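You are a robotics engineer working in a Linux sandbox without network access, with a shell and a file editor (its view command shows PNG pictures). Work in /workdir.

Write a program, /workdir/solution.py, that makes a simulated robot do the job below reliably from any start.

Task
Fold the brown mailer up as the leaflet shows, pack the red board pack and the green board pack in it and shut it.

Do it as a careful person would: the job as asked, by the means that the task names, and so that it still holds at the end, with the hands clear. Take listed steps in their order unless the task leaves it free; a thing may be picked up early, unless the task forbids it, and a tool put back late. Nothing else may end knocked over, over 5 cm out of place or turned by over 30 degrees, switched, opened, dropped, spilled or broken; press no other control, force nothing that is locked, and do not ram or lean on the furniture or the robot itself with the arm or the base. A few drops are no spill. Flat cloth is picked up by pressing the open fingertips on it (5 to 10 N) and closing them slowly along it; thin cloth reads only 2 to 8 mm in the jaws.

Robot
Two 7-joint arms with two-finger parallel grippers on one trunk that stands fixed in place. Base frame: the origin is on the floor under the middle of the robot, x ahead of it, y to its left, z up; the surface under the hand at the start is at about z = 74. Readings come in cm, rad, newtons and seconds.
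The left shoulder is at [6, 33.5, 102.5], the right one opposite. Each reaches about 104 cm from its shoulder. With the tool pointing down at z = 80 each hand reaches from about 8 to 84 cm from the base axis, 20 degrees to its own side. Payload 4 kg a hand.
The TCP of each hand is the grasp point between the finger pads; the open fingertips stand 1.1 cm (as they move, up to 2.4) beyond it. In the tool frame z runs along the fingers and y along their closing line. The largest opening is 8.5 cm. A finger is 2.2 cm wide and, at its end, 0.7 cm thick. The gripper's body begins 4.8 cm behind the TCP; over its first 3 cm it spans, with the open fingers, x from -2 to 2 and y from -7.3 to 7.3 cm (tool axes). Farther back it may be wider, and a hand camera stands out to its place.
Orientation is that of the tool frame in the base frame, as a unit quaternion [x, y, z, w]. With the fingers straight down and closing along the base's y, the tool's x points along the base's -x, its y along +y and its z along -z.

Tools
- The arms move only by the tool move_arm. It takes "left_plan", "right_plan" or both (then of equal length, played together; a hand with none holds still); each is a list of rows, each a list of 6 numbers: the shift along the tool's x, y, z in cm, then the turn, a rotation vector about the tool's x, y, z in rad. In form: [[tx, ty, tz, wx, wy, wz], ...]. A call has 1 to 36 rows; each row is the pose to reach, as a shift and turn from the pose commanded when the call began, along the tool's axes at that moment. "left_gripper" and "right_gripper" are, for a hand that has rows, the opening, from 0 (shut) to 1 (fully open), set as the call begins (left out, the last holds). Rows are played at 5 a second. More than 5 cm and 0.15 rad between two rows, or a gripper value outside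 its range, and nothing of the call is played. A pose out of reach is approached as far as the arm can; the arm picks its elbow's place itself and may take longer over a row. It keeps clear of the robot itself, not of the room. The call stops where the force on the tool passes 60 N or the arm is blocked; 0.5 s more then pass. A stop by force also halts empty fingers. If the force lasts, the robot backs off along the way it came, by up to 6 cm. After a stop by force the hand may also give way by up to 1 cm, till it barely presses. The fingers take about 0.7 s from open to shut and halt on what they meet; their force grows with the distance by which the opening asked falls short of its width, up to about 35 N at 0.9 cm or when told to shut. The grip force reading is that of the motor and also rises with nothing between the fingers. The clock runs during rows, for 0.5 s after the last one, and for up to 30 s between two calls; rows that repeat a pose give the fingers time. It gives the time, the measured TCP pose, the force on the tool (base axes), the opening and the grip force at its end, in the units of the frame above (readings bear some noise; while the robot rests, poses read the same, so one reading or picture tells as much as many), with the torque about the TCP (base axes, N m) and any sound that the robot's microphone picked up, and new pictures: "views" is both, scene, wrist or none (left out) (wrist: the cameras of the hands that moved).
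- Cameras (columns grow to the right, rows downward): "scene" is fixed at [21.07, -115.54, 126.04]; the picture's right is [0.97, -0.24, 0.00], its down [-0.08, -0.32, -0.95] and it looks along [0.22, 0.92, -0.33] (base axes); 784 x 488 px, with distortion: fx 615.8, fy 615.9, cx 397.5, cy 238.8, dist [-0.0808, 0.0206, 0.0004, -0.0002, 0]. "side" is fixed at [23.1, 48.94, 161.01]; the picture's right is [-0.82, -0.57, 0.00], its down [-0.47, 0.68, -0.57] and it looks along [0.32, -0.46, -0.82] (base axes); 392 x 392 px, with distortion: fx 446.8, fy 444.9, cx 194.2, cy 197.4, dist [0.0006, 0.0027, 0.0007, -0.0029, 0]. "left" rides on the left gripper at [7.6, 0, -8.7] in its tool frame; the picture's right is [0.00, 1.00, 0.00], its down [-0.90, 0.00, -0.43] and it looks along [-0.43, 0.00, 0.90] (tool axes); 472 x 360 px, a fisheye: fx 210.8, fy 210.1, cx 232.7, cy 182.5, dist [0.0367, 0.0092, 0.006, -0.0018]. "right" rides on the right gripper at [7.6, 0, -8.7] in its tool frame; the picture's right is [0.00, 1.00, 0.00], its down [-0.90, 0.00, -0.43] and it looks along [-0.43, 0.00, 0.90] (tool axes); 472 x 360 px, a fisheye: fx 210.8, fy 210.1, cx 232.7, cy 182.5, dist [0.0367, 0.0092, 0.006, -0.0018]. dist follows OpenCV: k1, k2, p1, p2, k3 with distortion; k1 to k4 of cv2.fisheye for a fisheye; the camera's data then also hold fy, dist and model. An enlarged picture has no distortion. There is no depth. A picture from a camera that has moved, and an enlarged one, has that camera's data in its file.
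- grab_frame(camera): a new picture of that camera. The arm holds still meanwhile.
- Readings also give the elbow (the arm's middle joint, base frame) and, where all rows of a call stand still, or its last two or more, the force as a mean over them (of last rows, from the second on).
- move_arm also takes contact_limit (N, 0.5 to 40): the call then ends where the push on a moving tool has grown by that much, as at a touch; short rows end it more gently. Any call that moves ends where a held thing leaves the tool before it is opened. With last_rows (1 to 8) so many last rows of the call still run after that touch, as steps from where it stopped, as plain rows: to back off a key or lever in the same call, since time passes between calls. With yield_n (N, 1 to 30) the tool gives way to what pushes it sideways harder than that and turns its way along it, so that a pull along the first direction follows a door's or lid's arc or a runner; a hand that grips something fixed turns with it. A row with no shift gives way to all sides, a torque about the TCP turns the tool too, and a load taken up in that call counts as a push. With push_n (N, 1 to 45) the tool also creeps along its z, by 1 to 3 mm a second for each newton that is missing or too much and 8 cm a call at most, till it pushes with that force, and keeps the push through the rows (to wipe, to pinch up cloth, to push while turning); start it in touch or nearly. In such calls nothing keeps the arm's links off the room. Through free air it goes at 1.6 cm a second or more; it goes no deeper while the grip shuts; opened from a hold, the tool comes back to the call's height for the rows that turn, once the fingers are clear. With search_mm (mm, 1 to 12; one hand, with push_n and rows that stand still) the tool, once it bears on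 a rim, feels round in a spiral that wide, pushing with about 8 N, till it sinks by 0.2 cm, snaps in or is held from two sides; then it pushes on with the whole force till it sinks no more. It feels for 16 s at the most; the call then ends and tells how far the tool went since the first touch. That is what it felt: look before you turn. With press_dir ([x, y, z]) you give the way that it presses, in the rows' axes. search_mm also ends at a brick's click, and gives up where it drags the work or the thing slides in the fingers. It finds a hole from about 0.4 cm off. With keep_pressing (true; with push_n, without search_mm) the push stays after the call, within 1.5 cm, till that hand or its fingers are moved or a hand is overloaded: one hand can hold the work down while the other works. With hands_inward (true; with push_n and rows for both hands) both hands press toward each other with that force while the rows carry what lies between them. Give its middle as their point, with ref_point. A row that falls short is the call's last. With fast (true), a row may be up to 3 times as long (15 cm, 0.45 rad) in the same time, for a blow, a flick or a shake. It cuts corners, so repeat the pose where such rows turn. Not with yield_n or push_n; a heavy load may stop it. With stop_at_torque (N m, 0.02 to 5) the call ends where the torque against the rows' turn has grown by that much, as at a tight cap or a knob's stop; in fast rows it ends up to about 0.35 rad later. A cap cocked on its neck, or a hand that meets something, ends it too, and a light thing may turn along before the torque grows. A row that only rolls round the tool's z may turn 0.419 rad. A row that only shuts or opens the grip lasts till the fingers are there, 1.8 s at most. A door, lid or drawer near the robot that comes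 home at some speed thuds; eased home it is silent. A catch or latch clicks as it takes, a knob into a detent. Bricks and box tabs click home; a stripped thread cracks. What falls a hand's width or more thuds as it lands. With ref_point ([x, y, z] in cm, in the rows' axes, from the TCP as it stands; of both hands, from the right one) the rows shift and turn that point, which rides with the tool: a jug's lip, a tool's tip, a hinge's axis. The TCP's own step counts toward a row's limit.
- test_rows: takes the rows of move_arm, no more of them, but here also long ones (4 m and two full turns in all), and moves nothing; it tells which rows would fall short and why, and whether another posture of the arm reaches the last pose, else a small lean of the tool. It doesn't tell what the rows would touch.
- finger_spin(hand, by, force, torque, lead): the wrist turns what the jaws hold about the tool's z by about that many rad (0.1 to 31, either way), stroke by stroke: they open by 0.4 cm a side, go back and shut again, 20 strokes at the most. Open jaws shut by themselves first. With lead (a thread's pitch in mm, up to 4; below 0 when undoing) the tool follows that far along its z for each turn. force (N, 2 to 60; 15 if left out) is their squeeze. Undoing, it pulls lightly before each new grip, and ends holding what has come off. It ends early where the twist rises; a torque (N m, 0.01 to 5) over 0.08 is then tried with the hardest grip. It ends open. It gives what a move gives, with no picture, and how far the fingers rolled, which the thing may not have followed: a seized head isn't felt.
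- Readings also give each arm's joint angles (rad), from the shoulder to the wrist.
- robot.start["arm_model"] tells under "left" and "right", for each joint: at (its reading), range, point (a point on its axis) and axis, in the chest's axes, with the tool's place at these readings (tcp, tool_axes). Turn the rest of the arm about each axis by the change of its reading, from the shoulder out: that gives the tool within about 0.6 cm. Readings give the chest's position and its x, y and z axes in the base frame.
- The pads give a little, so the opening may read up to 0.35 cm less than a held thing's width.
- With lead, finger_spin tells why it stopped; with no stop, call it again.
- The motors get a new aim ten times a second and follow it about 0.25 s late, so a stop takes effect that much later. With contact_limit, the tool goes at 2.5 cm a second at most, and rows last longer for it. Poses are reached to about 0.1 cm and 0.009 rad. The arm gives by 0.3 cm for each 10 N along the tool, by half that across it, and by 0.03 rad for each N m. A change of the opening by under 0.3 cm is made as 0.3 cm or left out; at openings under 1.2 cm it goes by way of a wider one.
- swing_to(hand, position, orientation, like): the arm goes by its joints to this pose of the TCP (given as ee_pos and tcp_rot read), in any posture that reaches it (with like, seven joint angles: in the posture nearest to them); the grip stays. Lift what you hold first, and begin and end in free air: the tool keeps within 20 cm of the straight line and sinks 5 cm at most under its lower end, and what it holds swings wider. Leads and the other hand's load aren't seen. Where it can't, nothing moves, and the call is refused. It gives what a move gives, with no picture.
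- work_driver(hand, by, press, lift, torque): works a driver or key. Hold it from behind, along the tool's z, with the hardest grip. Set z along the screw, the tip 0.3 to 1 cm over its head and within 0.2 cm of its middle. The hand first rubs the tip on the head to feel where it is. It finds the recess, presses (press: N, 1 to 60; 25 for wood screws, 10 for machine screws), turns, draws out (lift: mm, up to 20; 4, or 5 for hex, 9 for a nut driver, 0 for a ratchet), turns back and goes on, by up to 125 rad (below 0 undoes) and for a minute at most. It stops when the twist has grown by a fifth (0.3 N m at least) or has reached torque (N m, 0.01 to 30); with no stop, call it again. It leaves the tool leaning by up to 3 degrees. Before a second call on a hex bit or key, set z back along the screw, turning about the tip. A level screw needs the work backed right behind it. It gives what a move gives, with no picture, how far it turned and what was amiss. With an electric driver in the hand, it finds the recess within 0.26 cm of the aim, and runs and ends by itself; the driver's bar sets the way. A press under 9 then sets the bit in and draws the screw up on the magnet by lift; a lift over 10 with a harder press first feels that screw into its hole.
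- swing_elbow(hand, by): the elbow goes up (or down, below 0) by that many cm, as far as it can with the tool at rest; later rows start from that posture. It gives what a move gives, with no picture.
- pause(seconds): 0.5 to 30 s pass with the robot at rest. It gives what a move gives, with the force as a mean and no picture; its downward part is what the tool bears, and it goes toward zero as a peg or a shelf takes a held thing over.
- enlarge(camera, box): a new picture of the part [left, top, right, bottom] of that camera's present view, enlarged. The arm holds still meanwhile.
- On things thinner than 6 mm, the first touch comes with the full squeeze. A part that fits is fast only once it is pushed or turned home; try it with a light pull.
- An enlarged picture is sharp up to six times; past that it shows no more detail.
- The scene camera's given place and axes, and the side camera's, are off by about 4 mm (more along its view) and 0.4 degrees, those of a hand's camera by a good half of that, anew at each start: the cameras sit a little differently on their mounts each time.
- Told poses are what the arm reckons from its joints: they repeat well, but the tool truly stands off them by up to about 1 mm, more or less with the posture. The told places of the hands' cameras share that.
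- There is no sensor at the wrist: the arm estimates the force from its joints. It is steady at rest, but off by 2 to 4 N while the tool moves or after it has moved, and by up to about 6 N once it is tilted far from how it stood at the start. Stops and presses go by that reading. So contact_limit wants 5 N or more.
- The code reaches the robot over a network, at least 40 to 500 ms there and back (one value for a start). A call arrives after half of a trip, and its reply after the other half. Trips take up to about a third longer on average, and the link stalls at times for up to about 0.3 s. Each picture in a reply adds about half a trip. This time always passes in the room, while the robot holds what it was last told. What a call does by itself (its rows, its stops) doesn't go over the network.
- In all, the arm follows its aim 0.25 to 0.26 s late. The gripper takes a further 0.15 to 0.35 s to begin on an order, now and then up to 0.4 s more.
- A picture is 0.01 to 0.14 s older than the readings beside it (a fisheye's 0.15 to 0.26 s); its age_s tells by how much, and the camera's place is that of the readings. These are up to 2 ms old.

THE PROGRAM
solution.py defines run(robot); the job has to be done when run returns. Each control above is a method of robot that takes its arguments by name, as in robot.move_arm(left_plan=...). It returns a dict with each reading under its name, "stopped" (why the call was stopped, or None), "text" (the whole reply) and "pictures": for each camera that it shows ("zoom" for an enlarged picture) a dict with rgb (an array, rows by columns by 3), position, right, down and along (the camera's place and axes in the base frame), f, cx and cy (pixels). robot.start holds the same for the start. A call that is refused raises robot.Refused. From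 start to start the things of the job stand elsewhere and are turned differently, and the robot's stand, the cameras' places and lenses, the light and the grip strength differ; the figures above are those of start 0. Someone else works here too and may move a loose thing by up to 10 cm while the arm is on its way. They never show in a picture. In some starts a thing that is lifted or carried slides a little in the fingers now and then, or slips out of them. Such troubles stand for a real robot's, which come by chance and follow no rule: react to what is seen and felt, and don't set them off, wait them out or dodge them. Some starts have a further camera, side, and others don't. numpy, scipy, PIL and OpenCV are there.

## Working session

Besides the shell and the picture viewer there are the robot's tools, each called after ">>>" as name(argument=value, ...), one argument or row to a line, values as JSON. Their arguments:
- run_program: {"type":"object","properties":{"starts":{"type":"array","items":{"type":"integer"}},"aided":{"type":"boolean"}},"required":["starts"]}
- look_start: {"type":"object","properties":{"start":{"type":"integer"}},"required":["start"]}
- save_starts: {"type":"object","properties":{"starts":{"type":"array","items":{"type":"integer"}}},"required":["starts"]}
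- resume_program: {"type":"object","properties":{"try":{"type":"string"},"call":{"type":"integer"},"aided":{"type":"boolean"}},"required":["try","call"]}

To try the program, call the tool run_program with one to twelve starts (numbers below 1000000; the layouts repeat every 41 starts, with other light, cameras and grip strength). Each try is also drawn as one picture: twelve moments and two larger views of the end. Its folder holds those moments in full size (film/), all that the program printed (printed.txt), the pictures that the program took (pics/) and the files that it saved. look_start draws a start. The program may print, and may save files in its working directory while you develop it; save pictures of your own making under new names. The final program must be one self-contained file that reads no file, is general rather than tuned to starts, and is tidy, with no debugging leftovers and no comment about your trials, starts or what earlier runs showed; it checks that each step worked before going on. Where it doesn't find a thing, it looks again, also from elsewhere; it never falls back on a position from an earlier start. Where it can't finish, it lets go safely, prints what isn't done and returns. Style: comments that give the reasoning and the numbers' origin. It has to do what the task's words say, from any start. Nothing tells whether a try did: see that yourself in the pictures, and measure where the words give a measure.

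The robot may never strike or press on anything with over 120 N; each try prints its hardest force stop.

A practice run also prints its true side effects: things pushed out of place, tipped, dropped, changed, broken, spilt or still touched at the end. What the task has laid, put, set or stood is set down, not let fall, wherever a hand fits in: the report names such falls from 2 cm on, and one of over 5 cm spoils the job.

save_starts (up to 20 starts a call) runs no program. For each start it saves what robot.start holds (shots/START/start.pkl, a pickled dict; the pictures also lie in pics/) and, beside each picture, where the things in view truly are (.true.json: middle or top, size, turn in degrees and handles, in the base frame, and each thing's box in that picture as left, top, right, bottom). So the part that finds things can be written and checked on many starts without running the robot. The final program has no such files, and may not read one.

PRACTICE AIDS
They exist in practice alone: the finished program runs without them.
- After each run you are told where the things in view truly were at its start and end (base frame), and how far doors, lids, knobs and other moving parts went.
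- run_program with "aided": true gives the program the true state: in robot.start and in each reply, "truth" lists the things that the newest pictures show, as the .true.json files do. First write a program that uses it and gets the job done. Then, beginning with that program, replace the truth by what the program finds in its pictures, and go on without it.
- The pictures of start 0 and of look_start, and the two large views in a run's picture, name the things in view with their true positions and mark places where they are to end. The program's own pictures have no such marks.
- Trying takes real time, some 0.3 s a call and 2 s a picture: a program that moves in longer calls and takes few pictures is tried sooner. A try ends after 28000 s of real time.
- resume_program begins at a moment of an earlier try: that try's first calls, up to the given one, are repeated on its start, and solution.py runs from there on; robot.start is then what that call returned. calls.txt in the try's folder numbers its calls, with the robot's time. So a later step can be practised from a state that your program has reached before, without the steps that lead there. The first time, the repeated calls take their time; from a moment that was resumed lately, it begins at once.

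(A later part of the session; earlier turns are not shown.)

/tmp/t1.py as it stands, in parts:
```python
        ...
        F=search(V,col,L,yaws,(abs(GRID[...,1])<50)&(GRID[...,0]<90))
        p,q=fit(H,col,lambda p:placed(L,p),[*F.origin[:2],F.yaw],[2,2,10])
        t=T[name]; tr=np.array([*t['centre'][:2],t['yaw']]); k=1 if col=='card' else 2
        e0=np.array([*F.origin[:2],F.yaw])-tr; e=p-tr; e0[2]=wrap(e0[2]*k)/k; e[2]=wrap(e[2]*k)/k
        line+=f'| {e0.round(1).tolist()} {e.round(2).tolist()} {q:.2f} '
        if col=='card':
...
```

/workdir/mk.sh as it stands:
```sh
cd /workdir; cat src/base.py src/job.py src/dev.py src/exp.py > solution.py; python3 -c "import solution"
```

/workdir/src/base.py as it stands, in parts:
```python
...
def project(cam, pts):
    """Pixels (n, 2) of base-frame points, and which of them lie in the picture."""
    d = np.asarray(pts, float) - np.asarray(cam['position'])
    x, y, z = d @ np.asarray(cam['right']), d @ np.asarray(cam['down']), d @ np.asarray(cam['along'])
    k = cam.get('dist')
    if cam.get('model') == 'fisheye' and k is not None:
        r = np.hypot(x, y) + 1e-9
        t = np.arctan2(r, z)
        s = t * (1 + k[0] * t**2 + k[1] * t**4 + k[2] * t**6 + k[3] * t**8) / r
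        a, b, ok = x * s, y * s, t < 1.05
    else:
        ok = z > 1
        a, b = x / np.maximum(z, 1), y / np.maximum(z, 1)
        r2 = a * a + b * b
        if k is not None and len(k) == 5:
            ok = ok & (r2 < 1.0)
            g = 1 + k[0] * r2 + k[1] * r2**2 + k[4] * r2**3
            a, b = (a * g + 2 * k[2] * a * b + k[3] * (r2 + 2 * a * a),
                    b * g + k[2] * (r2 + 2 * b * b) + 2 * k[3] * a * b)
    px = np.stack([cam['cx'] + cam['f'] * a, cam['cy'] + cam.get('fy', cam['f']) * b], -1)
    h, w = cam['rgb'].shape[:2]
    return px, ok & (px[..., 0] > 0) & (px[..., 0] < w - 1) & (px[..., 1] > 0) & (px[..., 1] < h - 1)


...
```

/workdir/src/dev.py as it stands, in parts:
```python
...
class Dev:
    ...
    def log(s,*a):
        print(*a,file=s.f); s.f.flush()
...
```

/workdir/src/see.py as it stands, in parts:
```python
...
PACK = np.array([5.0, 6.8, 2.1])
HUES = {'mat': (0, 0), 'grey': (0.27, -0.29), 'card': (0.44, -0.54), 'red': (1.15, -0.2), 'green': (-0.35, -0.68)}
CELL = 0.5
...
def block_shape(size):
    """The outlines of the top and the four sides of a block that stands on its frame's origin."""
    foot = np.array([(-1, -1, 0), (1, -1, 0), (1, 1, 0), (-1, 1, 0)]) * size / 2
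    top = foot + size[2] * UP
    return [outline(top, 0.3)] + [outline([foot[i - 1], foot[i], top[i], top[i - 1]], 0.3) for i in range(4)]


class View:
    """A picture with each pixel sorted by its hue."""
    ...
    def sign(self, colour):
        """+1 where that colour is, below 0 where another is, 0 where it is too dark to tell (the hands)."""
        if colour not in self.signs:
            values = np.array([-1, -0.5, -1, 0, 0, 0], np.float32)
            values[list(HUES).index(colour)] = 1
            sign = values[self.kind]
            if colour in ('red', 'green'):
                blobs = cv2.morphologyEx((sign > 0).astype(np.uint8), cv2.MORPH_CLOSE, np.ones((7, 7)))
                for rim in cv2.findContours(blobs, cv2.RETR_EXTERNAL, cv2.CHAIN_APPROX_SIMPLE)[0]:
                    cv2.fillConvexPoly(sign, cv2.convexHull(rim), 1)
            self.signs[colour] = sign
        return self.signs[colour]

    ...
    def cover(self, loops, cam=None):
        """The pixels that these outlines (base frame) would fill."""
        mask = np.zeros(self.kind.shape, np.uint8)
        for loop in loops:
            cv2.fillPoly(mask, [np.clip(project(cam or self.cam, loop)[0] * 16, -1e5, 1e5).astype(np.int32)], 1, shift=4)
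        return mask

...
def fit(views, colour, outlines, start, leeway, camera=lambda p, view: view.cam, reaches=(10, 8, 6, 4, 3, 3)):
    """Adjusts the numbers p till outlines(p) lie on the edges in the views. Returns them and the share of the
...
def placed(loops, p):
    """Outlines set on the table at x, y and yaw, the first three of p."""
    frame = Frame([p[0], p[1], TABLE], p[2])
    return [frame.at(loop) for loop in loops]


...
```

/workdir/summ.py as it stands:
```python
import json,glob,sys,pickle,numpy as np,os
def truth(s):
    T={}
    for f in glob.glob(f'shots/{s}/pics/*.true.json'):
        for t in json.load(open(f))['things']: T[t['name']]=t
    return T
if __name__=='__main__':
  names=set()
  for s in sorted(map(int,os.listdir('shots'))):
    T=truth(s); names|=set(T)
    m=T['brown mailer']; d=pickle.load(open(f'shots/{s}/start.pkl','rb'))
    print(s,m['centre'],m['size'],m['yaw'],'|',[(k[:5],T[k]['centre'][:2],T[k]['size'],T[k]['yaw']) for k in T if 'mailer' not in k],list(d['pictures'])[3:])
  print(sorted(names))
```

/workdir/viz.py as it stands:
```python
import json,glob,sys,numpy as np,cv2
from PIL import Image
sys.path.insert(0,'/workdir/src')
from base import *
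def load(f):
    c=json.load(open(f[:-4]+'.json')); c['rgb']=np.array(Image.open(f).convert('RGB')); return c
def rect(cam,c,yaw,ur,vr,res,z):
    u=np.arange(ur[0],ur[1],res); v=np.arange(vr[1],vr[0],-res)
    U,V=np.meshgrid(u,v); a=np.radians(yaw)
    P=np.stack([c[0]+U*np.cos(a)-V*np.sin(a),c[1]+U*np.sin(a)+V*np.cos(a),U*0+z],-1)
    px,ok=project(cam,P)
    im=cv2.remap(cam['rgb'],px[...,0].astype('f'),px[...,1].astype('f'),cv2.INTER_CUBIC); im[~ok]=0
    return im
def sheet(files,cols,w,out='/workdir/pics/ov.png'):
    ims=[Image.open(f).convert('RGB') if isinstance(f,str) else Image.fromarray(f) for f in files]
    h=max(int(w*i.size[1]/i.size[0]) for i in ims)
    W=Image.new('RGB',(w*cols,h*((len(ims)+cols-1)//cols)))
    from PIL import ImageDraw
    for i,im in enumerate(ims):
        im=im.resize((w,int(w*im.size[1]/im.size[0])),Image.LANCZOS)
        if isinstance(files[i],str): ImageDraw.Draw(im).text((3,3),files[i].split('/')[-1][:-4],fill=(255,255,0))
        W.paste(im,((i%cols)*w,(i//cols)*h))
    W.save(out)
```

View /workdir/start0/pics/000_scene.png

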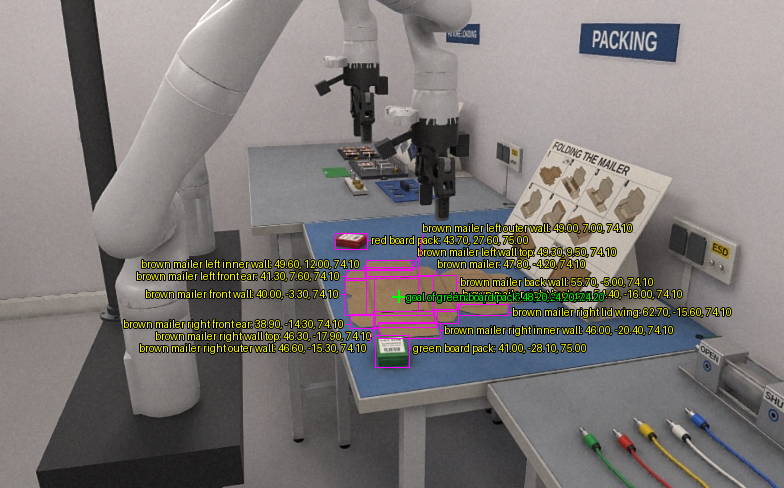

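```bash
cd /workdir && ls runs/038_start0 runs/038_start0/film runs/038_start0/pics | head -50; python3 summ.py; cat start0/pics/000_left.json
```

```text
runs/038_start0:
calls.txt
film
film.png
log.txt
pics
printed.txt
solution.py
truth.jsonl

runs/038_start0/film:
00_361s.png
01_364s.png
02_386s.png
03_407s.png
04_429s.png
05_453s.png
06_453s.png
07_479s.png
08_506s.png
09_533s.png
10_570s.png
11_571s.png

runs/038_start0/pics:
190_scene.json
190_scene.png
191_side.json
191_side.png
275_zoom.json
275_zoom.png
0 [47.8, -4.2, 74.1] [17.6, 11.2, 0.2] -96.0 | [('red b', [43.7, 27.6], [5.0, 6.8, 2.1], 54.0), ('green', [41.0, -28.1], [5.0, 6.8, 2.1], -8.0)] ['side']
1 [64.9, -6.5, 74.1] [17.6, 11.2, 0.2] 79.0 | [('red b', [77.1, 14.2], [5.0, 6.8, 2.1], -142.0), ('green', [62.4, -39.3], [5.0, 6.8, 2.1], 122.0)] ['side']
2 [44.7, 13.1, 74.1] [17.6, 11.2, 0.2] 21.0 | [('red b', [55.1, 44.5], [5.0, 6.8, 2.1], -110.0), ('green', [52.7, -15.8], [5.0, 6.8, 2.1], 47.0)] ['side']
3 [44.7, 15.9, 74.1] [17.6, 11.2, 0.2] 128.0 | [('red b', [48.9, 41.7], [5.0, 6.8, 2.1], 162.0), ('green', [53.3, -26.9], [5.0, 6.8, 2.1], 165.0)] ['side']
4 [54.8, -3.5, 74.1] [17.6, 11.2, 0.2] -48.0 | [('red b', [50.2, 26.5], [5.0, 6.8, 2.1], 130.0), ('green', [63.3, -35.5], [5.0, 6.8, 2.1], 46.0)] ['side']
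5 [59.5, 0.7, 74.1] [17.6, 11.2, 0.2] 69.0 | [('red b', [63.5, 36.9], [5.0, 6.8, 2.1], 117.0), ('green', [63.2, -23.5], [5.0, 6.8, 2.1], -151.0)] ['side']
6 [58.7, 3.6, 74.1] [17.6, 11.2, 0.2] -169.0 | [('red b', [64.1, 26.3], [5.0, 6.8, 2.1], -66.0), ('green', [66.8, -28.7], [5.0, 6.8, 2.1], -40.0)] ['side']
7 [57.5, 12.3, 74.1] [17.6, 11.2, 0.2] -146.0 | [('red b', [69.8, 32.1], [5.0, 6.8, 2.1], -114.0), ('green', [46.4, -14.9], [5.0, 6.8, 2.1], 30.0)] ['side']
8 [58.7, 16.3, 74.1] [17.6, 11.2, 0.2] -160.0 | [('red b', [55.3, 45.5], [5.0, 6.8, 2.1], -176.0), ('green', [59.5, -19.6], [5.0, 6.8, 2.1], -82.0)] ['side']
9 [60.8, 1.3, 74.1] [17.6, 11.2, 0.2] 173.0 | [('red b', [60.4, 25.9], [5.0, 6.8, 2.1], 139.0), ('green', [50.8, -28.3], [5.0, 6.8, 2.1], 34.0)] ['side']
10 [50.3, -2.5, 74.1] [17.6, 11.2, 0.2] -121.0 | [('red b', [45.1, 21.5], [5.0, 6.8, 2.1], -21.0), ('green', [68.6, -23.5], [5.0, 6.8, 2.1], -166.0)] ['side']
11 [51.9, -0.8, 74.1] [17.6, 11.2, 0.2] -69.0 | [('red b', [40.8, 25.9], [5.0, 6.8, 2.1], -125.0), ('green', [66.5, -19.2], [5.0, 6.8, 2.1], -158.0)] ['side']
12 [60.6, -3.5, 74.1] [17.6, 11.2, 0.2] -80.0 | [('red b', [61.6, 29.8], [5.0, 6.8, 2.1], -24.0), ('green', [69.3, -29.8], [5.0, 6.8, 2.1], 99.0)] ['side']
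13 [61.0, 15.8, 74.1] [17.6, 11.2, 0.2] -55.0 | [('red b', [64.9, 40.4], [5.0, 6.8, 2.1], -178.0), ('green', [71.6, -11.9], [5.0, 6.8, 2.1], 20.0), ('green', [71.2, -56.6], [1.4, 1.4, 4.5], 0.0), ('red h', [75.4, -58.1], [1.4, 1.4, 4.5], 0.0)] ['side']
14 [68.2, 10.6, 74.1] [17.6, 11.2, 0.2] 47.0 | [('red b', [76.2, 30.7], [5.0, 6.8, 2.1], 69.0), ('green', [61.7, -17.2], [5.0, 6.8, 2.1], 125.0)] ['side']
15 [56.7, -10.8, 74.1] [17.6, 11.2, 0.2] -3.0 | [('red b', [66.0, 18.8], [5.0, 6.8, 2.1], 40.0), ('green', [61.7, -39.3], [5.0, 6.8, 2.1], 102.0)] ['side']
16 [56.7, 0.8, 74.1] [17.6, 11.2, 0.2] 36.0 | [('red b', [51.3, 27.6], [5.0, 6.8, 2.1], -111.0), ('green', [77.8, -19.8], [5.0, 6.8, 2.1], -63.0)] ['side']
17 [60.1, -7.0, 74.1] [17.6, 11.2, 0.2] 160.0 | [('red b', [61.8, 28.8], [5.0, 6.8, 2.1], -81.0), ('green', [74.7, -31.1], [5.0, 6.8, 2.1], -132.0)] ['side']
18 [48.7, -4.5, 74.1] [17.6, 11.2, 0.2] 59.0 | [('red b', [44.8, 27.5], [5.0, 6.8, 2.1], -95.0), ('green', [53.4, -22.8], [5.0, 6.8, 2.1], 98.0), ('leafl', [76.0, 6.5], [42.0, 19.3, 26.5], -84.0)] ['side']
19 [61.5, 2.2, 74.1] [17.6, 11.2, 0.2] 102.0 | [('red b', [64.9, 30.1], [5.0, 6.8, 2.1], -136.0), ('green', [54.9, -31.6], [5.0, 6.8, 2.1], -113.0), ('locat', [54.5, 75.7], [1.0, 1.0, 4.4], 90.0), ('pin h', [54.5, 73.0], [19.0, 4.5, 1.6], -90.0)] ['side']
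['brown mailer', 'brown mailer back wall', 'brown mailer front wall', 'brown mailer inside', 'brown mailer left back ear', 'brown mailer left front ear', 'brown mailer left inner wall', 'brown mailer left lid wing', 'brown mailer left outer wall', 'brown mailer left wall top', 'brown mailer lid', 'brown mailer right back ear', 'brown mailer right front ear', 'brown mailer right inner wall', 'brown mailer right lid wing', 'brown mailer right outer wall', 'brown mailer right wall top', 'brown mailer tuck flap', 'green board pack', 'green hose plug', 'leaflet', 'locating pin', 'pin holder', 'red board pack', 'red hose plug']
{"position": [36.73, 12.28, 112.87], "right": [-0.0008, 1.0, -0.0018], "down": [0.9024, 0.0015, 0.4308], "along": [0.4308, -0.0013, -0.9024], "f": 210.8, "cx": 232.7, "cy": 182.5, "fy": 210.1, "dist": [0.0367, 0.0092, 0.006, -0.0018], "model": "fisheye", "age_s": 0.167}
```

```bash
cd /workdir && python3 /tmp/t1.py
```

```text
0 | [0.2,0.2,0.0] [0.12,-0.24,-0.29] 0.86 | [-0.2,-0.6,-6.0] [-0.07,-0.4,-0.62] 0.97 | [0.0,0.1,8.0] [0.14,-0.11,0.3] 0.69  1.0
1 | [0.1,-0.5,1.0] [-0.19,-0.35,-0.29] 0.90 | [-0.1,-0.2,-14.0] [-0.07,-0.2,-0.37] 0.89 | [-0.4,0.8,82.0] [0.7,-0.63,82.35] 0.40  0.9
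2 | [-0.2,-0.6,-1.0] [-0.06,-0.22,-0.43] 0.92 | [-0.1,0.0,2.0] [-0.11,-0.38,1.44] 0.94 | [-0.2,0.8,-11.0] [0.05,0.08,3.13] 0.60  0.9
3 | [-0.2,0.1,0.0] [-0.0,-0.39,0.15] 0.94 | [0.1,-0.2,-6.0] [0.03,-0.31,0.03] 0.77 | [-0.3,-0.6,15.0] [-0.29,-0.21,0.12] 0.86  1.0
4 | [0.2,-1.0,0.0] [-0.28,-0.21,-0.02] 0.81 | [-0.2,-0.5,2.0] [-0.1,-0.12,0.81] 0.88 | [-0.3,0.0,-22.0] [-0.48,0.34,-1.09] 0.63  0.9
5 | [0.0,-0.2,-1.0] [-0.38,0.03,0.12] 0.93 | [0.0,0.6,15.0] [-0.26,0.06,0.8] 0.59 | [-49.7,10.0,-29.0] [-49.7,10.0,-29.0] 0.00  0.9
6 | [-0.7,-0.1,1.0] [-0.16,-0.35,-0.14] 0.87 | [-0.6,-0.8,-18.0] [-0.22,-0.18,-0.89] 0.86 | [-0.3,-0.3,16.0] [-0.19,-0.41,1.83] 0.84  1.0
7 | [0.5,0.2,-2.0] [0.02,-0.04,-0.08] 0.90 | [0.2,-0.1,6.0] [-0.0,-0.05,1.6] 0.64 | [-36.4,34.9,-6.0] [-36.4,34.9,-6.0] 0.00  0.9
8 | [-0.2,-0.3,0.0] [-0.07,-0.31,-0.16] 0.89 | [-0.3,-0.5,-4.0] [-0.08,-0.23,-1.06] 0.69 | [-0.5,-0.4,-2.0] [-0.27,-0.36,-1.49] 0.79  0.9
9 | [0.2,-0.3,-1.0] [-0.51,-0.1,0.27] 0.85 | [-0.4,-0.4,5.0] [-0.51,0.0,2.2] 0.71 | [-0.3,-0.2,-10.0] [-0.26,-0.2,0.48] 0.72  1.0
10 | [0.2,-0.5,1.0] [0.15,-0.44,-0.02] 0.71 | [-0.1,-0.5,-3.0] [0.19,-0.03,0.18] 0.65 | [-0.6,0.5,-14.0] [-0.73,-0.41,0.47] 0.60  0.9
11 | [-0.4,-0.2,1.0] [-0.25,-0.07,-0.43] 0.86 | [-0.3,0.1,-7.0] [-0.25,-0.24,0.54] 0.73 | [-56.5,66.2,-22.0] [-56.5,66.2,-22.0] 0.00  0.9
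12 | [0.4,-0.5,0.0] [0.0,-0.23,-0.4] 0.88 | [-0.1,0.2,0.0] [-0.05,-0.04,-0.22] 0.59 | [-0.3,0.3,-15.0] [-0.2,-0.07,-3.09] 0.92  0.8
13 | [0.0,0.2,-1.0] [0.09,0.21,-0.3] 0.90 | [-0.4,0.1,-2.0] [-0.42,0.21,-0.4] 0.77 | [-61.6,-30.6,-8.0] [-61.6,-30.6,-8.0] 0.00  0.8
14 | [-0.2,0.4,1.0] [-0.18,0.13,-0.33] 0.81 | [-0.2,-0.2,-9.0] [0.12,-0.09,-0.89] 0.92 | [-0.7,1.2,79.0] [-0.67,1.03,81.02] 0.48  0.9
15 | [-0.2,0.3,-1.0] [0.09,0.2,0.51] 0.74 | [-0.5,-0.8,-16.0] [-0.28,-0.3,-2.75] 0.81 | [-0.2,0.3,-6.0] [0.17,0.4,-1.67] 0.70  0.8
16 | [0.3,0.2,0.0] [0.13,-0.02,-0.21] 0.92 | [-0.3,-1.1,87.0] [0.39,-1.23,88.54] 0.43 | [-65.8,8.8,63.0] [-65.8,8.8,63.0] 0.00  0.8
17 | [-0.6,0.5,0.0] [-0.1,-0.06,0.4] 0.89 | [-0.3,-0.3,-3.0] [-0.07,-0.11,1.62] 0.87 | [-61.7,1.1,-48.0] [-61.7,1.1,-48.0] 0.00  0.9
18 | [-0.2,-0.5,1.0] [-0.28,0.02,0.43] 0.96 | [-0.3,0.0,-1.0] [-0.41,-0.06,0.86] 0.87 | [-0.4,0.3,-14.0] [-0.61,-0.04,-1.03] 0.76  0.8
19 | [0.5,-0.2,-2.0] [0.01,-0.08,-0.19] 0.75 | [-0.4,-1.1,-68.0] [-0.52,-1.72,-84.08] 0.19 | [0.1,0.1,5.0] [-0.18,0.04,-1.31] 0.71  0.9
```

```bash
cd /workdir && cat > /tmp/t2.py <<'E'
import sys,time; sys.path.insert(0,'/workdir')
from viz import *
exec(open('/workdir/src/see.py').read())
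from summ import truth
import pickle
ims=[]
for s in (0,1,5,7,11,13,14,16,17,19):
    st=pickle.load(open(f'/workdir/shots/{s}/start.pkl','rb')); T=truth(s)
    for name,cams in (('green board pack',('right','scene')),('red board pack',('left','scene'))):
      t=T[name]
      for k in cams:
        c=st['pictures'][k]; v=View(k,c)
        px,ok=project(c,np.array([t['centre']])); x,y=px[0].astype(int); r=26
        pad=np.pad(c['rgb'],((r,r),(r,r),(0,0)))
        if ok[0]:
            ims.append(cv2.resize(pad[y:y+2*r,x:x+2*r],None,fx=4,fy=4,interpolation=cv2.INTER_NEAREST))
            L=placed(block_shape(PACK),[*t['centre'][:2],t['yaw']])
            m=(v.cover(L)>0)&(v.cover(L[:1])==0)
            hue=np.log(v.rgb[...,[0,2]]/v.rgb[...,1:2])-v.mat[:2]
            if m.sum(): print(s,name[:3],k,np.median(hue[m],axis=0).round(2),np.median(v.rgb.max(2)[m]).round(),np.round(v.mat,2),m.sum())
        else: ims.append(np.zeros((208,208,3),np.uint8))
sheet(ims,8,190)
E
python3 /tmp/t2.py
```

```text
0 gre right [-0.1  -0.22] 83.0 [ -0.23   0.25 147.23] 48
0 gre scene [-0.06 -0.14] 75.0 [ -0.24   0.26 134.7 ] 392
0 red left [ 1.05 -0.2 ] 142.0 [ -0.22   0.25 152.31] 151
0 red scene [ 0.27 -0.03] 96.0 [ -0.24   0.26 134.7 ] 282
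1 gre right [-0.33 -0.54] 92.0 [ -0.33   0.3  158.21] 213
1 gre scene [-0.41 -0.6 ] 61.0 [ -0.24   0.26 138.07] 498
1 red left [ 0.91 -0.06] 91.0 [ -0.28   0.27 141.08] 227
1 red scene [ 1.11 -0.12] 89.0 [ -0.24   0.26 138.07] 1007
5 gre right [-0.34 -0.58] 66.0 [ -0.3    0.27 110.24] 215
5 gre scene [-0.21 -0.37] 74.0 [ -0.3    0.28 161.65] 379
5 red left [ 0.8  -0.01] 127.0 [ -0.31   0.26 197.38] 123
5 red scene [ 1.08 -0.07] 93.0 [ -0.3    0.28 161.65] 1364
7 gre right [-0.14 -0.38] 115.0 [ -0.17   0.19 165.01] 137
7 gre scene [-0.31 -0.6 ] 74.0 [ -0.21   0.2  153.18] 447
7 red left [ 0.63 -0.03] 100.0 [ -0.25   0.25 154.69] 245
7 red scene [ 1.22 -0.17] 106.0 [ -0.21   0.2  153.18] 948
11 gre right [-0.31 -0.59] 116.0 [ -0.26   0.31 198.58] 194
11 gre scene [-0.33 -0.61] 88.0 [ -0.32   0.33 178.57] 367
11 red left [ 0.64 -0.02] 123.0 [ -0.32   0.32 189.67] 93
11 red scene [ 1.27 -0.12] 103.0 [ -0.32   0.33 178.57] 801
13 gre right [-0.3  -0.41] 92.0 [ -0.28   0.23 177.54] 186
13 gre scene [-0.36 -0.67] 95.0 [ -0.25   0.21 166.6 ] 423
13 red left [ 1.11 -0.09] 122.0 [ -0.24   0.21 176.95] 246
13 red scene [ 1.26 -0.2 ] 121.0 [ -0.25   0.21 166.6 ] 737
14 gre right [-0.21 -0.23] 106.0 [ -0.25   0.31 176.41] 187
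14 gre scene [-0.38 -0.6 ] 69.0 [ -0.28   0.34 158.37] 319
14 red left [ 1.1  -0.07] 93.0 [ -0.3    0.34 150.13] 189
14 red scene [ 1.26 -0.11] 84.0 [ -0.28   0.34 158.37] 616
16 gre right [-0.3  -0.36] 89.0 [ -0.28   0.28 169.24] 228
16 gre scene [-0.39 -0.68] 89.0 [ -0.27   0.29 175.2 ] 764
16 red left [ 0.56 -0.1 ] 145.0 [ -0.27   0.27 160.  ] 143
16 red scene [ 1.04 -0.15] 107.0 [ -0.27   0.29 175.2 ] 464
17 gre right [-0.21 -0.29] 97.0 [ -0.23   0.3  173.45] 193
17 gre scene [-0.38 -0.57] 72.0 [ -0.25   0.26 149.2 ] 1188
17 red left [ 0.67 -0.04] 110.0 [ -0.28   0.27 156.02] 130
17 red scene [ 0.8  -0.03] 94.0 [ -0.25   0.26 149.2 ] 371
19 gre right [-0.21 -0.29] 104.0 [ -0.35   0.3  177.1 ] 103
19 gre scene [-0.42 -0.67] 80.0 [ -0.34   0.3  164.13] 932
19 red left [ 0.27 -0.25] 44.0 [ -0.28   0.27 168.77] 135
19 red scene [ 0.75 -0.03] 98.0 [ -0.34   0.3  164.13] 407
```

View /workdir/pics/ov.png

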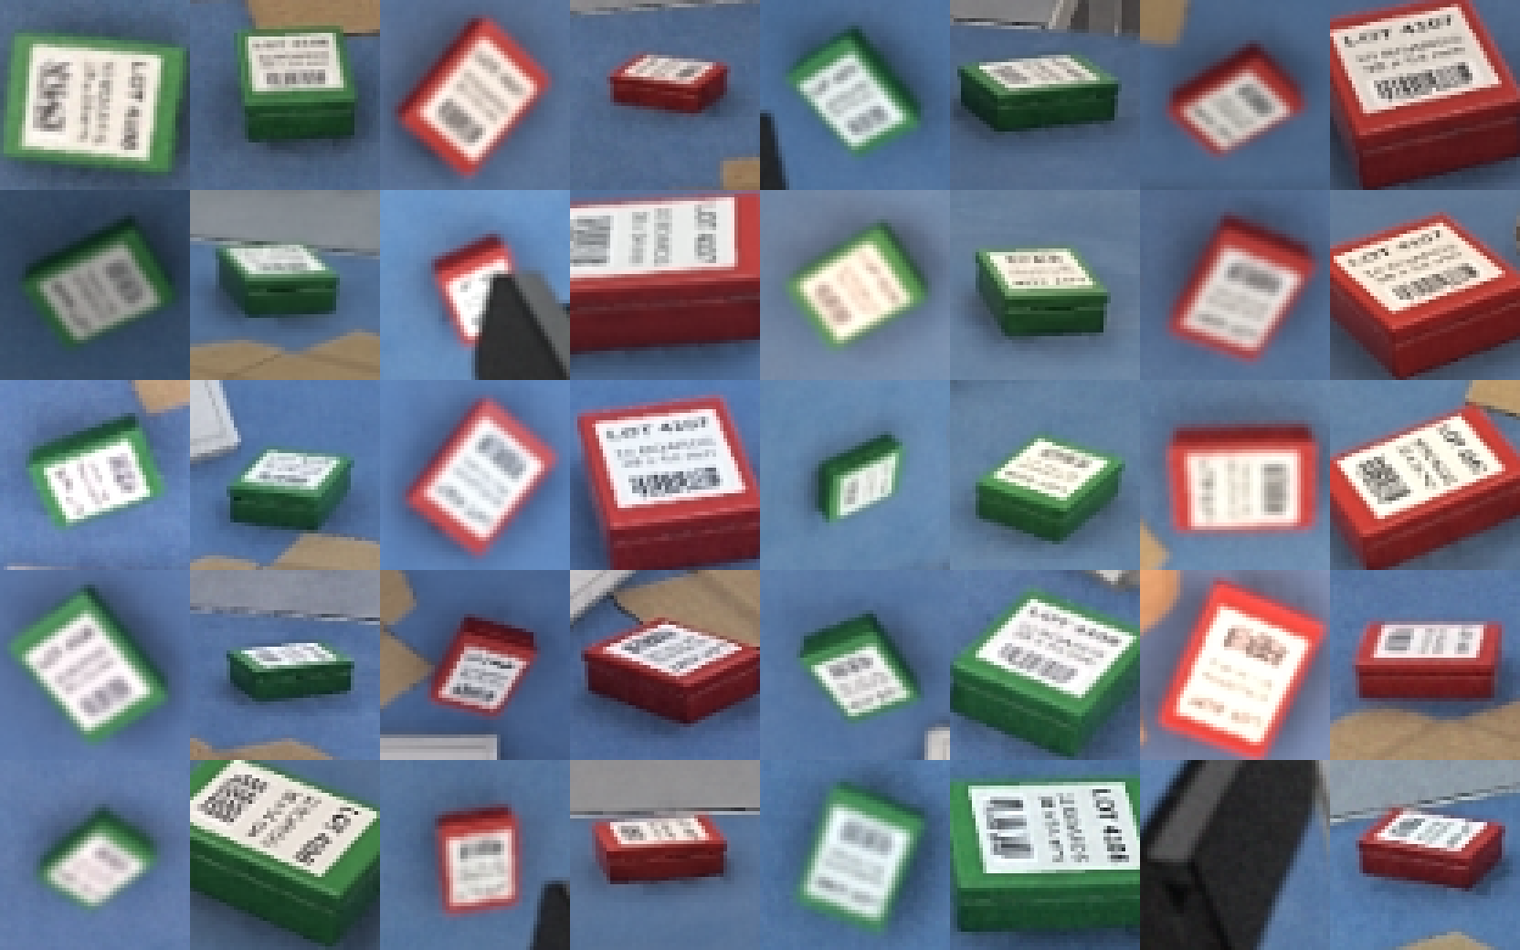

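```bash
cd /workdir && ls runs/*/pics/*left.png | tail -3; python3 -c "
from viz import *
f=sorted(glob.glob('runs/*/pics/*left.png'))
sheet(['shots/18/pics/000_left.png','shots/18/pics/000_right.png',f[-1]],3,472)"; grep -c . runs/038_start0/calls.txt; python3 - <<'E'
import pickle,numpy as np
for s in range(20):
    d=pickle.load(open(f'/workdir/shots/{s}/start.pkl','rb'))
    print(s,d['left_ee_pos'],np.round(d['left_tcp_rot'],2),d['right_ee_pos'],np.round(d['right_tcp_rot'],2),d.get('chest position'))
E
```

```text
runs/011_start0/pics/000_left.png
runs/012_start0/pics/000_left.png
runs/013_start0/pics/000_left.png
225
0 [44.27, 12.41, 104.11] [-0.  1.  0.  0.] [49.71, -21.96, 97.63] [-0.  1.  0.  0.] [-0.02, 0.02, 102.5]
1 [52.82, 13.03, 101.71] [-0.  1.  0.  0.] [46.25, -28.58, 103.73] [0. 1. 0. 0.] [0.0, -0.02, 102.48]
2 [45.63, 44.33, 105.3] [-0.  1.  0.  0.] [37.56, -2.16, 101.63] [0. 1. 0. 0.] [0.02, 0.01, 102.49]
3 [50.32, 37.83, 99.11] [-0.  1.  0.  0.] [37.58, -1.91, 107.15] [ 0.  1. -0. -0.] [0.01, 0.01, 102.48]
4 [50.62, 19.73, 101.24] [-0.  1.  0.  0.] [47.34, -26.6, 107.48] [-0.  1.  0.  0.] [0.01, 0.0, 102.49]
5 [41.91, 18.91, 107.66] [0. 1. 0. 0.] [49.07, -23.37, 101.53] [0. 1. 0. 0.] [0.01, 0.01, 102.48]
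6 [50.88, 18.89, 104.01] [-0.  1.  0. -0.] [49.66, -22.13, 103.8] [0. 1. 0. 0.] [-0.02, 0.01, 102.48]
7 [55.19, 30.02, 98.37] [-0.  1.  0.  0.] [37.28, -5.08, 106.34] [0. 1. 0. 0.] [-0.01, 0.01, 102.47]
8 [48.93, 43.0, 98.77] [0. 1. 0. 0.] [53.11, -11.62, 102.26] [0. 1. 0. 0.] [-0.01, -0.01, 102.47]
9 [51.33, 17.83, 101.96] [0. 1. 0. 0.] [48.43, -24.62, 100.95] [0. 1. 0. 0.] [0.01, -0.01, 102.49]
10 [48.9, 23.79, 100.76] [-0.  1.  0.  0.] [47.45, -26.43, 104.73] [-0.  1.  0.  0.] [0.0, 0.02, 102.48]
11 [43.57, 14.74, 105.98] [-0.  1.  0.  0.] [48.73, -24.05, 102.86] [-0.  1.  0.  0.] [0.01, 0.02, 102.46]
12 [50.1, 21.05, 98.5] [0. 1. 0. 0.] [47.89, -25.68, 105.11] [0. 1. 0. 0.] [-0.01, -0.01, 102.48]
13 [52.62, 39.66, 97.56] [-0.  1.  0.  0.] [47.07, -56.75, 103.55] [ 0.  1. -0.  0.] [-0.01, 0.0, 102.49]
14 [45.88, 29.09, 101.96] [0. 1. 0. 0.] [53.24, -10.84, 101.3] [0. 1. 0. 0.] [-0.0, 0.0, 102.48]
15 [45.37, 7.35, 106.01] [0. 1. 0. 0.] [55.0, -30.31, 99.47] [-0.  1.  0.  0.] [0.0, 0.02, 102.47]
16 [48.71, 24.05, 98.17] [0. 1. 0. 0.] [50.22, -20.71, 99.13] [0. 1. 0. 0.] [-0.01, 0.02, 102.48]
17 [43.16, 16.03, 108.24] [-0.  1.  0.  0.] [45.77, -29.36, 104.15] [0. 1. 0. 0.] [-0.0, 0.01, 102.48]
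18 [52.25, 14.65, 103.48] [0. 1. 0. 0.] [50.88, -18.96, 100.65] [-0.  1.  0.  0.] [0.02, 0.0, 102.47]
19 [30.78, 57.44, 105.81] [0. 1. 0. 0.] [49.32, -22.96, 103.57] [0. 1. 0. 0.] [0.02, 0.01, 102.47]
```

View /workdir/pics/ov.png

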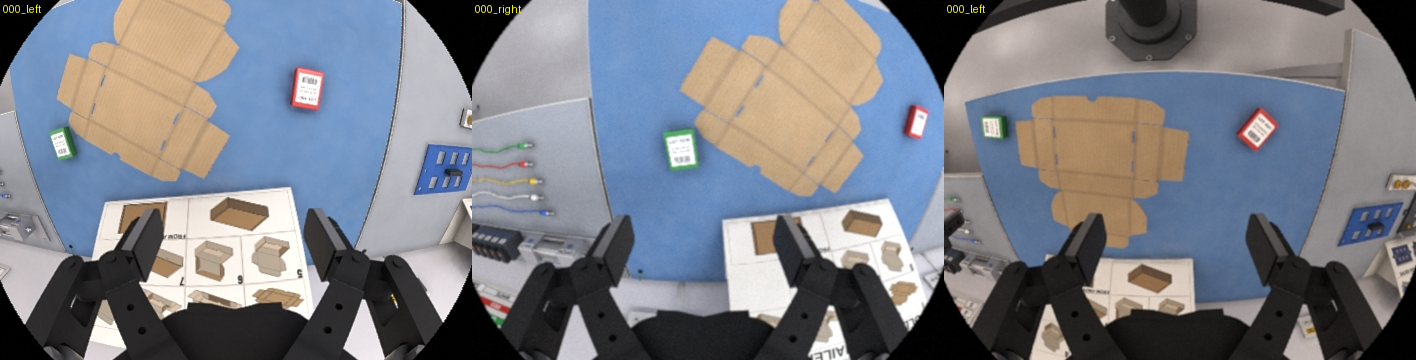

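```bash
cd /workdir && python3 - <<'E'
import re,pickle,numpy as np
d=pickle.load(open('shots/0/start.pkl','rb'))
for h in ('left','right'):
    m=d['arm_model'][h]; print(m.keys() if isinstance(m,dict) else type(m))
    print([np.degrees(j['range']).round().tolist() for j in m['joints']])
s=open('src/base.py').read()
s=s.replace("cam['cy'] + cam.get('fy', cam['f']) * b], -1)","cam['cy'] + cam.get('fy', cam['f']) * b], -1) - 0.5")
open('src/base.py','w').write(s)
s=open('src/see.py').read()
s=s.replace("'green': (-0.35, -0.68)","'green': (-0.22, -0.48)")
s=s.replace("""                blobs = cv2.morphologyEx((sign > 0).astype(np.uint8), cv2.MORPH_CLOSE, np.ones((7, 7)))
                for rim in cv2.findContours(blobs, cv2.RETR_EXTERNAL, cv2.CHAIN_APPROX_SIMPLE)[0]:
                    cv2.fillConvexPoly(sign, cv2.convexHull(rim), 1)
""","""                rim = (sign > 0) & (cv2.blur((sign > 0).astype(np.float32), (5, 5)) > 0.18)
                count, group = cv2.connectedComponents(cv2.dilate(rim.astype(np.uint8), np.ones((15, 15))))
                for k in range(1, count):
                    cv2.fillConvexPoly(sign, cv2.convexHull(np.argwhere((rim & (group == k)).T)), 1)
""")
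open('src/see.py','w').write(s)
s=open('/tmp/t1.py').read()
s=s.replace("p,q=fit(H,col,lambda p:placed(L,p),[*F.origin[:2],F.yaw],[2,2,10])","p,q=max((fit(H,col,lambda p:placed(L,p),[*F.origin[:2],F.yaw+d],[2,2,10]) for d in ((0,) if col=='card' else (0,45,90,135))),key=lambda r:r[1])")
open('/tmp/t1.py','w').write(s)
E
python3 /tmp/t1.py
```

```text
dict_keys(['at', 'range', 'point', 'axis', 'slides', 'tcp', 'tool_axes'])
0 | [0.2,0.2,0.0] [0.12,-0.24,-0.29] 0.86 | [-0.2,-0.6,-6.0] [-0.07,-0.4,-0.62] 0.97 | [0.0,0.1,8.0] [0.14,-0.11,0.3] 0.69  1.1
1 | [0.1,-0.5,1.0] [-0.19,-0.35,-0.29] 0.90 | [-0.1,-0.2,-14.0] [-0.07,-0.2,-0.37] 0.89 | [-0.4,0.8,82.0] [0.7,-0.63,82.35] 0.40  1.0
2 | [-0.2,-0.6,-1.0] [-0.06,-0.22,-0.43] 0.92 | [-0.1,0.0,2.0] [-0.11,-0.38,1.44] 0.94 | [-0.2,0.8,-11.0] [0.05,0.08,3.13] 0.60  1.0
3 | [-0.2,0.1,0.0] [-0.0,-0.39,0.15] 0.94 | [0.1,-0.2,-6.0] [0.03,-0.31,0.03] 0.77 | [-0.3,-0.6,15.0] [-0.29,-0.21,0.12] 0.86  1.0
4 | [0.2,-1.0,0.0] [-0.28,-0.21,-0.02] 0.81 | [-0.2,-0.5,2.0] [-0.1,-0.12,0.81] 0.88 | [-0.3,0.0,-22.0] [-0.48,0.34,-1.09] 0.63  1.0
5 | [0.0,-0.2,-1.0] [-0.38,0.03,0.12] 0.93 | [0.0,0.6,15.0] [-0.26,0.06,0.8] 0.59 | [-49.7,10.0,-29.0] [-49.7,10.0,-29.0] 0.00  1.0
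6 | [-0.7,-0.1,1.0] [-0.16,-0.35,-0.14] 0.87 | [-0.6,-0.8,-18.0] [-0.22,-0.18,-0.89] 0.86 | [-0.3,-0.3,16.0] [-0.19,-0.41,1.83] 0.84  0.9
7 | [0.5,0.2,-2.0] [0.02,-0.04,-0.08] 0.90 | [0.2,-0.1,6.0] [-0.0,-0.05,1.6] 0.64 | [-36.4,34.9,-6.0] [-36.4,34.9,-6.0] 0.00  0.9
8 | [-0.2,-0.3,0.0] [-0.07,-0.31,-0.16] 0.89 | [-0.3,-0.5,-4.0] [-0.08,-0.23,-1.06] 0.69 | [-0.5,-0.4,-2.0] [-0.27,-0.36,-1.49] 0.79  1.0
9 | [0.2,-0.3,-1.0] [-0.51,-0.1,0.27] 0.85 | [-0.4,-0.4,5.0] [-0.51,0.0,2.2] 0.71 | [-0.3,-0.2,-10.0] [-0.26,-0.2,0.48] 0.72  1.0
10 | [0.2,-0.5,1.0] [0.15,-0.44,-0.02] 0.71 | [-0.1,-0.5,-3.0] [0.19,-0.03,0.18] 0.65 | [-0.6,0.5,-14.0] [-0.73,-0.41,0.47] 0.60  1.0
11 | [-0.4,-0.2,1.0] [-0.25,-0.07,-0.43] 0.86 | [-0.3,0.1,-7.0] [-0.25,-0.24,0.54] 0.73 | [-56.5,66.2,-22.0] [-56.5,66.2,-22.0] 0.00  0.9
12 | [0.4,-0.5,0.0] [0.0,-0.23,-0.4] 0.88 | [-0.1,0.2,0.0] [-0.05,-0.04,-0.22] 0.59 | [-0.3,0.3,-15.0] [-0.2,-0.07,-3.09] 0.92  0.9
13 | [0.0,0.2,-1.0] [0.09,0.21,-0.3] 0.90 | [-0.4,0.1,-2.0] [-0.42,0.21,-0.4] 0.77 | [-61.6,-30.6,-8.0] [-61.6,-30.6,-8.0] 0.00  1.0
14 | [-0.2,0.4,1.0] [-0.18,0.13,-0.33] 0.81 | [-0.2,-0.2,-9.0] [0.12,-0.09,-0.89] 0.92 | [-0.7,1.2,79.0] [-0.67,1.03,81.02] 0.48  0.9
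15 | [-0.2,0.3,-1.0] [0.09,0.2,0.51] 0.74 | [-0.5,-0.8,-16.0] [-0.28,-0.3,-2.75] 0.81 | [-0.2,0.3,-6.0] [0.17,0.4,-1.67] 0.70  0.9
16 | [0.3,0.2,0.0] [0.13,-0.02,-0.21] 0.92 | [-0.3,-1.1,87.0] [0.39,-1.23,88.54] 0.43 | [-65.8,8.8,63.0] [-65.8,8.8,63.0] 0.00  1.0
17 | [-0.6,0.5,0.0] [-0.1,-0.06,0.4] 0.89 | [-0.3,-0.3,-3.0] [-0.07,-0.11,1.62] 0.87 | [-61.7,1.1,-48.0] [-61.7,1.1,-48.0] 0.00  1.0
18 | [-0.2,-0.5,1.0] [-0.28,0.02,0.43] 0.96 | [-0.3,0.0,-1.0] [-0.41,-0.06,0.86] 0.87 | [-0.4,0.3,-14.0] [-0.61,-0.04,-1.03] 0.76  1.0
19 | [0.5,-0.2,-2.0] [0.01,-0.08,-0.19] 0.75 | [-0.4,-1.1,-68.0] [-0.52,-1.72,-84.08] 0.19 | [0.1,0.1,5.0] [-0.18,0.04,-1.31] 0.71  0.9Traceback (most recent call last):
  File "<stdin>", line 5, in <module>
KeyError: 'joints'
```

```bash
cd /workdir && python3 - <<'E'
import re,pickle,numpy as np
d=pickle.load(open('shots/0/start.pkl','rb'))
print(np.degrees(d['arm_model']['left']['range']).round().tolist())
s=open('src/base.py').read()
s=s.replace("cam['cy'] + cam.get('fy', cam['f']) * b], -1)","cam['cy'] + cam.get('fy', cam['f']) * b], -1) - 0.5")
open('src/base.py','w').write(s)
s=open('src/see.py').read()
s=s.replace("'green': (-0.35, -0.68)","'green': (-0.22, -0.48)")
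s=s.replace("""                blobs = cv2.morphologyEx((sign > 0).astype(np.uint8), cv2.MORPH_CLOSE, np.ones((7, 7)))
                for rim in cv2.findContours(blobs, cv2.RETR_EXTERNAL, cv2.CHAIN_APPROX_SIMPLE)[0]:
                    cv2.fillConvexPoly(sign, cv2.convexHull(rim), 1)
""","""                rim = (sign > 0) & (cv2.blur((sign > 0).astype(np.float32), (5, 5)) > 0.18)
                count, group = cv2.connectedComponents(cv2.dilate(rim.astype(np.uint8), np.ones((15, 15))))
                for k in range(1, count):
                    cv2.fillConvexPoly(sign, cv2.convexHull(np.argwhere((rim & (group == k)).T)), 1)
""")
open('src/see.py','w').write(s)
s=open('/tmp/t1.py').read()
s=s.replace("p,q=fit(H,col,lambda p:placed(L,p),[*F.origin[:2],F.yaw],[2,2,10])","p,q=max((fit(H,col,lambda p:placed(L,p),[*F.origin[:2],F.yaw+d],[2,2,10]) for d in ((0,) if col=='card' else (0,45,90,135))),key=lambda r:r[1])")
s=s.replace("{e0.round(1).tolist()} ","")
open('/tmp/t1.py','w').write(s)
E
python3 /tmp/t1.py
```

```text
[[-175.0, 175.0], [-126.0, 126.0], [-175.0, 175.0], [2.0, 145.0], [-175.0, 175.0], [-117.0, 117.0], [-175.0, 175.0]]
0 | [0.21,-0.1,-0.31] 0.86 | [0.03,-0.28,-0.4] 0.97 | [0.19,-0.04,0.47] 0.82  1.2
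1 | [-0.07,-0.22,-0.22] 0.89 | [0.06,-0.07,-0.45] 0.89 | [0.11,-0.15,-7.2] 0.80  1.1
2 | [0.04,-0.07,-0.38] 0.91 | [0.02,-0.24,-0.2] 0.95 | [0.04,0.1,0.83] 0.81  1.2
3 | [0.1,-0.29,0.17] 0.94 | [0.12,-0.23,-0.01] 0.81 | [-0.17,-0.25,-1.05] 0.95  1.0
4 | [-0.16,-0.12,0.03] 0.78 | [-0.01,-0.04,-0.67] 0.87 | [-0.24,0.37,2.26] 0.80  1.2
5 | [-0.26,0.16,0.14] 0.92 | [-0.1,0.3,0.72] 0.70 | [-0.27,0.09,-0.95] 0.75  1.0
6 | [-0.03,-0.24,-0.12] 0.87 | [-0.11,-0.06,-0.91] 0.87 | [-0.09,-0.39,2.95] 0.97  1.0
7 | [0.14,0.07,-0.08] 0.90 | [0.1,0.03,1.53] 0.66 | [-0.14,0.08,3.45] 0.84  1.0
8 | [0.04,-0.2,-0.09] 0.89 | [0.01,-0.13,-1.1] 0.68 | [-0.06,-0.34,-1.46] 0.94  1.1
9 | [-0.39,0.01,0.25] 0.85 | [-0.41,0.11,2.11] 0.71 | [-0.17,-0.09,-0.9] 0.80  1.0
10 | [0.26,-0.29,-0.03] 0.72 | [0.27,0.07,1.41] 0.65 | [-0.05,-0.28,-2.85] 0.65  1.0
11 | [-0.14,0.05,-0.44] 0.86 | [-0.16,-0.13,1.61] 0.76 | [-56.5,60.2,-34.0] 0.00  0.9
12 | [0.13,-0.11,-0.36] 0.88 | [0.09,0.07,-1.81] 0.62 | [0.01,0.05,-3.4] 0.96  0.9
13 | [0.2,0.32,-0.24] 0.89 | [-0.16,0.33,2.58] 0.88 | [0.3,0.33,-0.0] 0.79  1.0
14 | [-0.07,0.26,-0.29] 0.82 | [0.25,0.15,1.42] 0.93 | [-0.03,-0.07,-2.5] 0.73  0.9
15 | [0.14,0.27,0.71] 0.75 | [-0.19,-0.16,-1.36] 0.78 | [0.25,0.43,-1.59] 0.73  0.9
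16 | [0.23,0.1,-0.18] 0.91 | [0.21,0.05,-0.76] 0.96 | [-0.02,0.35,-0.97] 0.70  0.9
17 | [0.02,0.06,0.42] 0.88 | [0.08,0.04,0.98] 0.85 | [0.11,-0.1,-0.66] 0.64  0.9
18 | [-0.21,0.13,0.47] 0.97 | [-0.35,0.13,1.04] 0.88 | [-0.47,0.02,-1.21] 0.80  0.9
19 | [0.12,0.06,-0.2] 0.80 | [0.07,0.13,-2.4] 0.37 | [0.05,0.12,-1.8] 0.96  1.0
```

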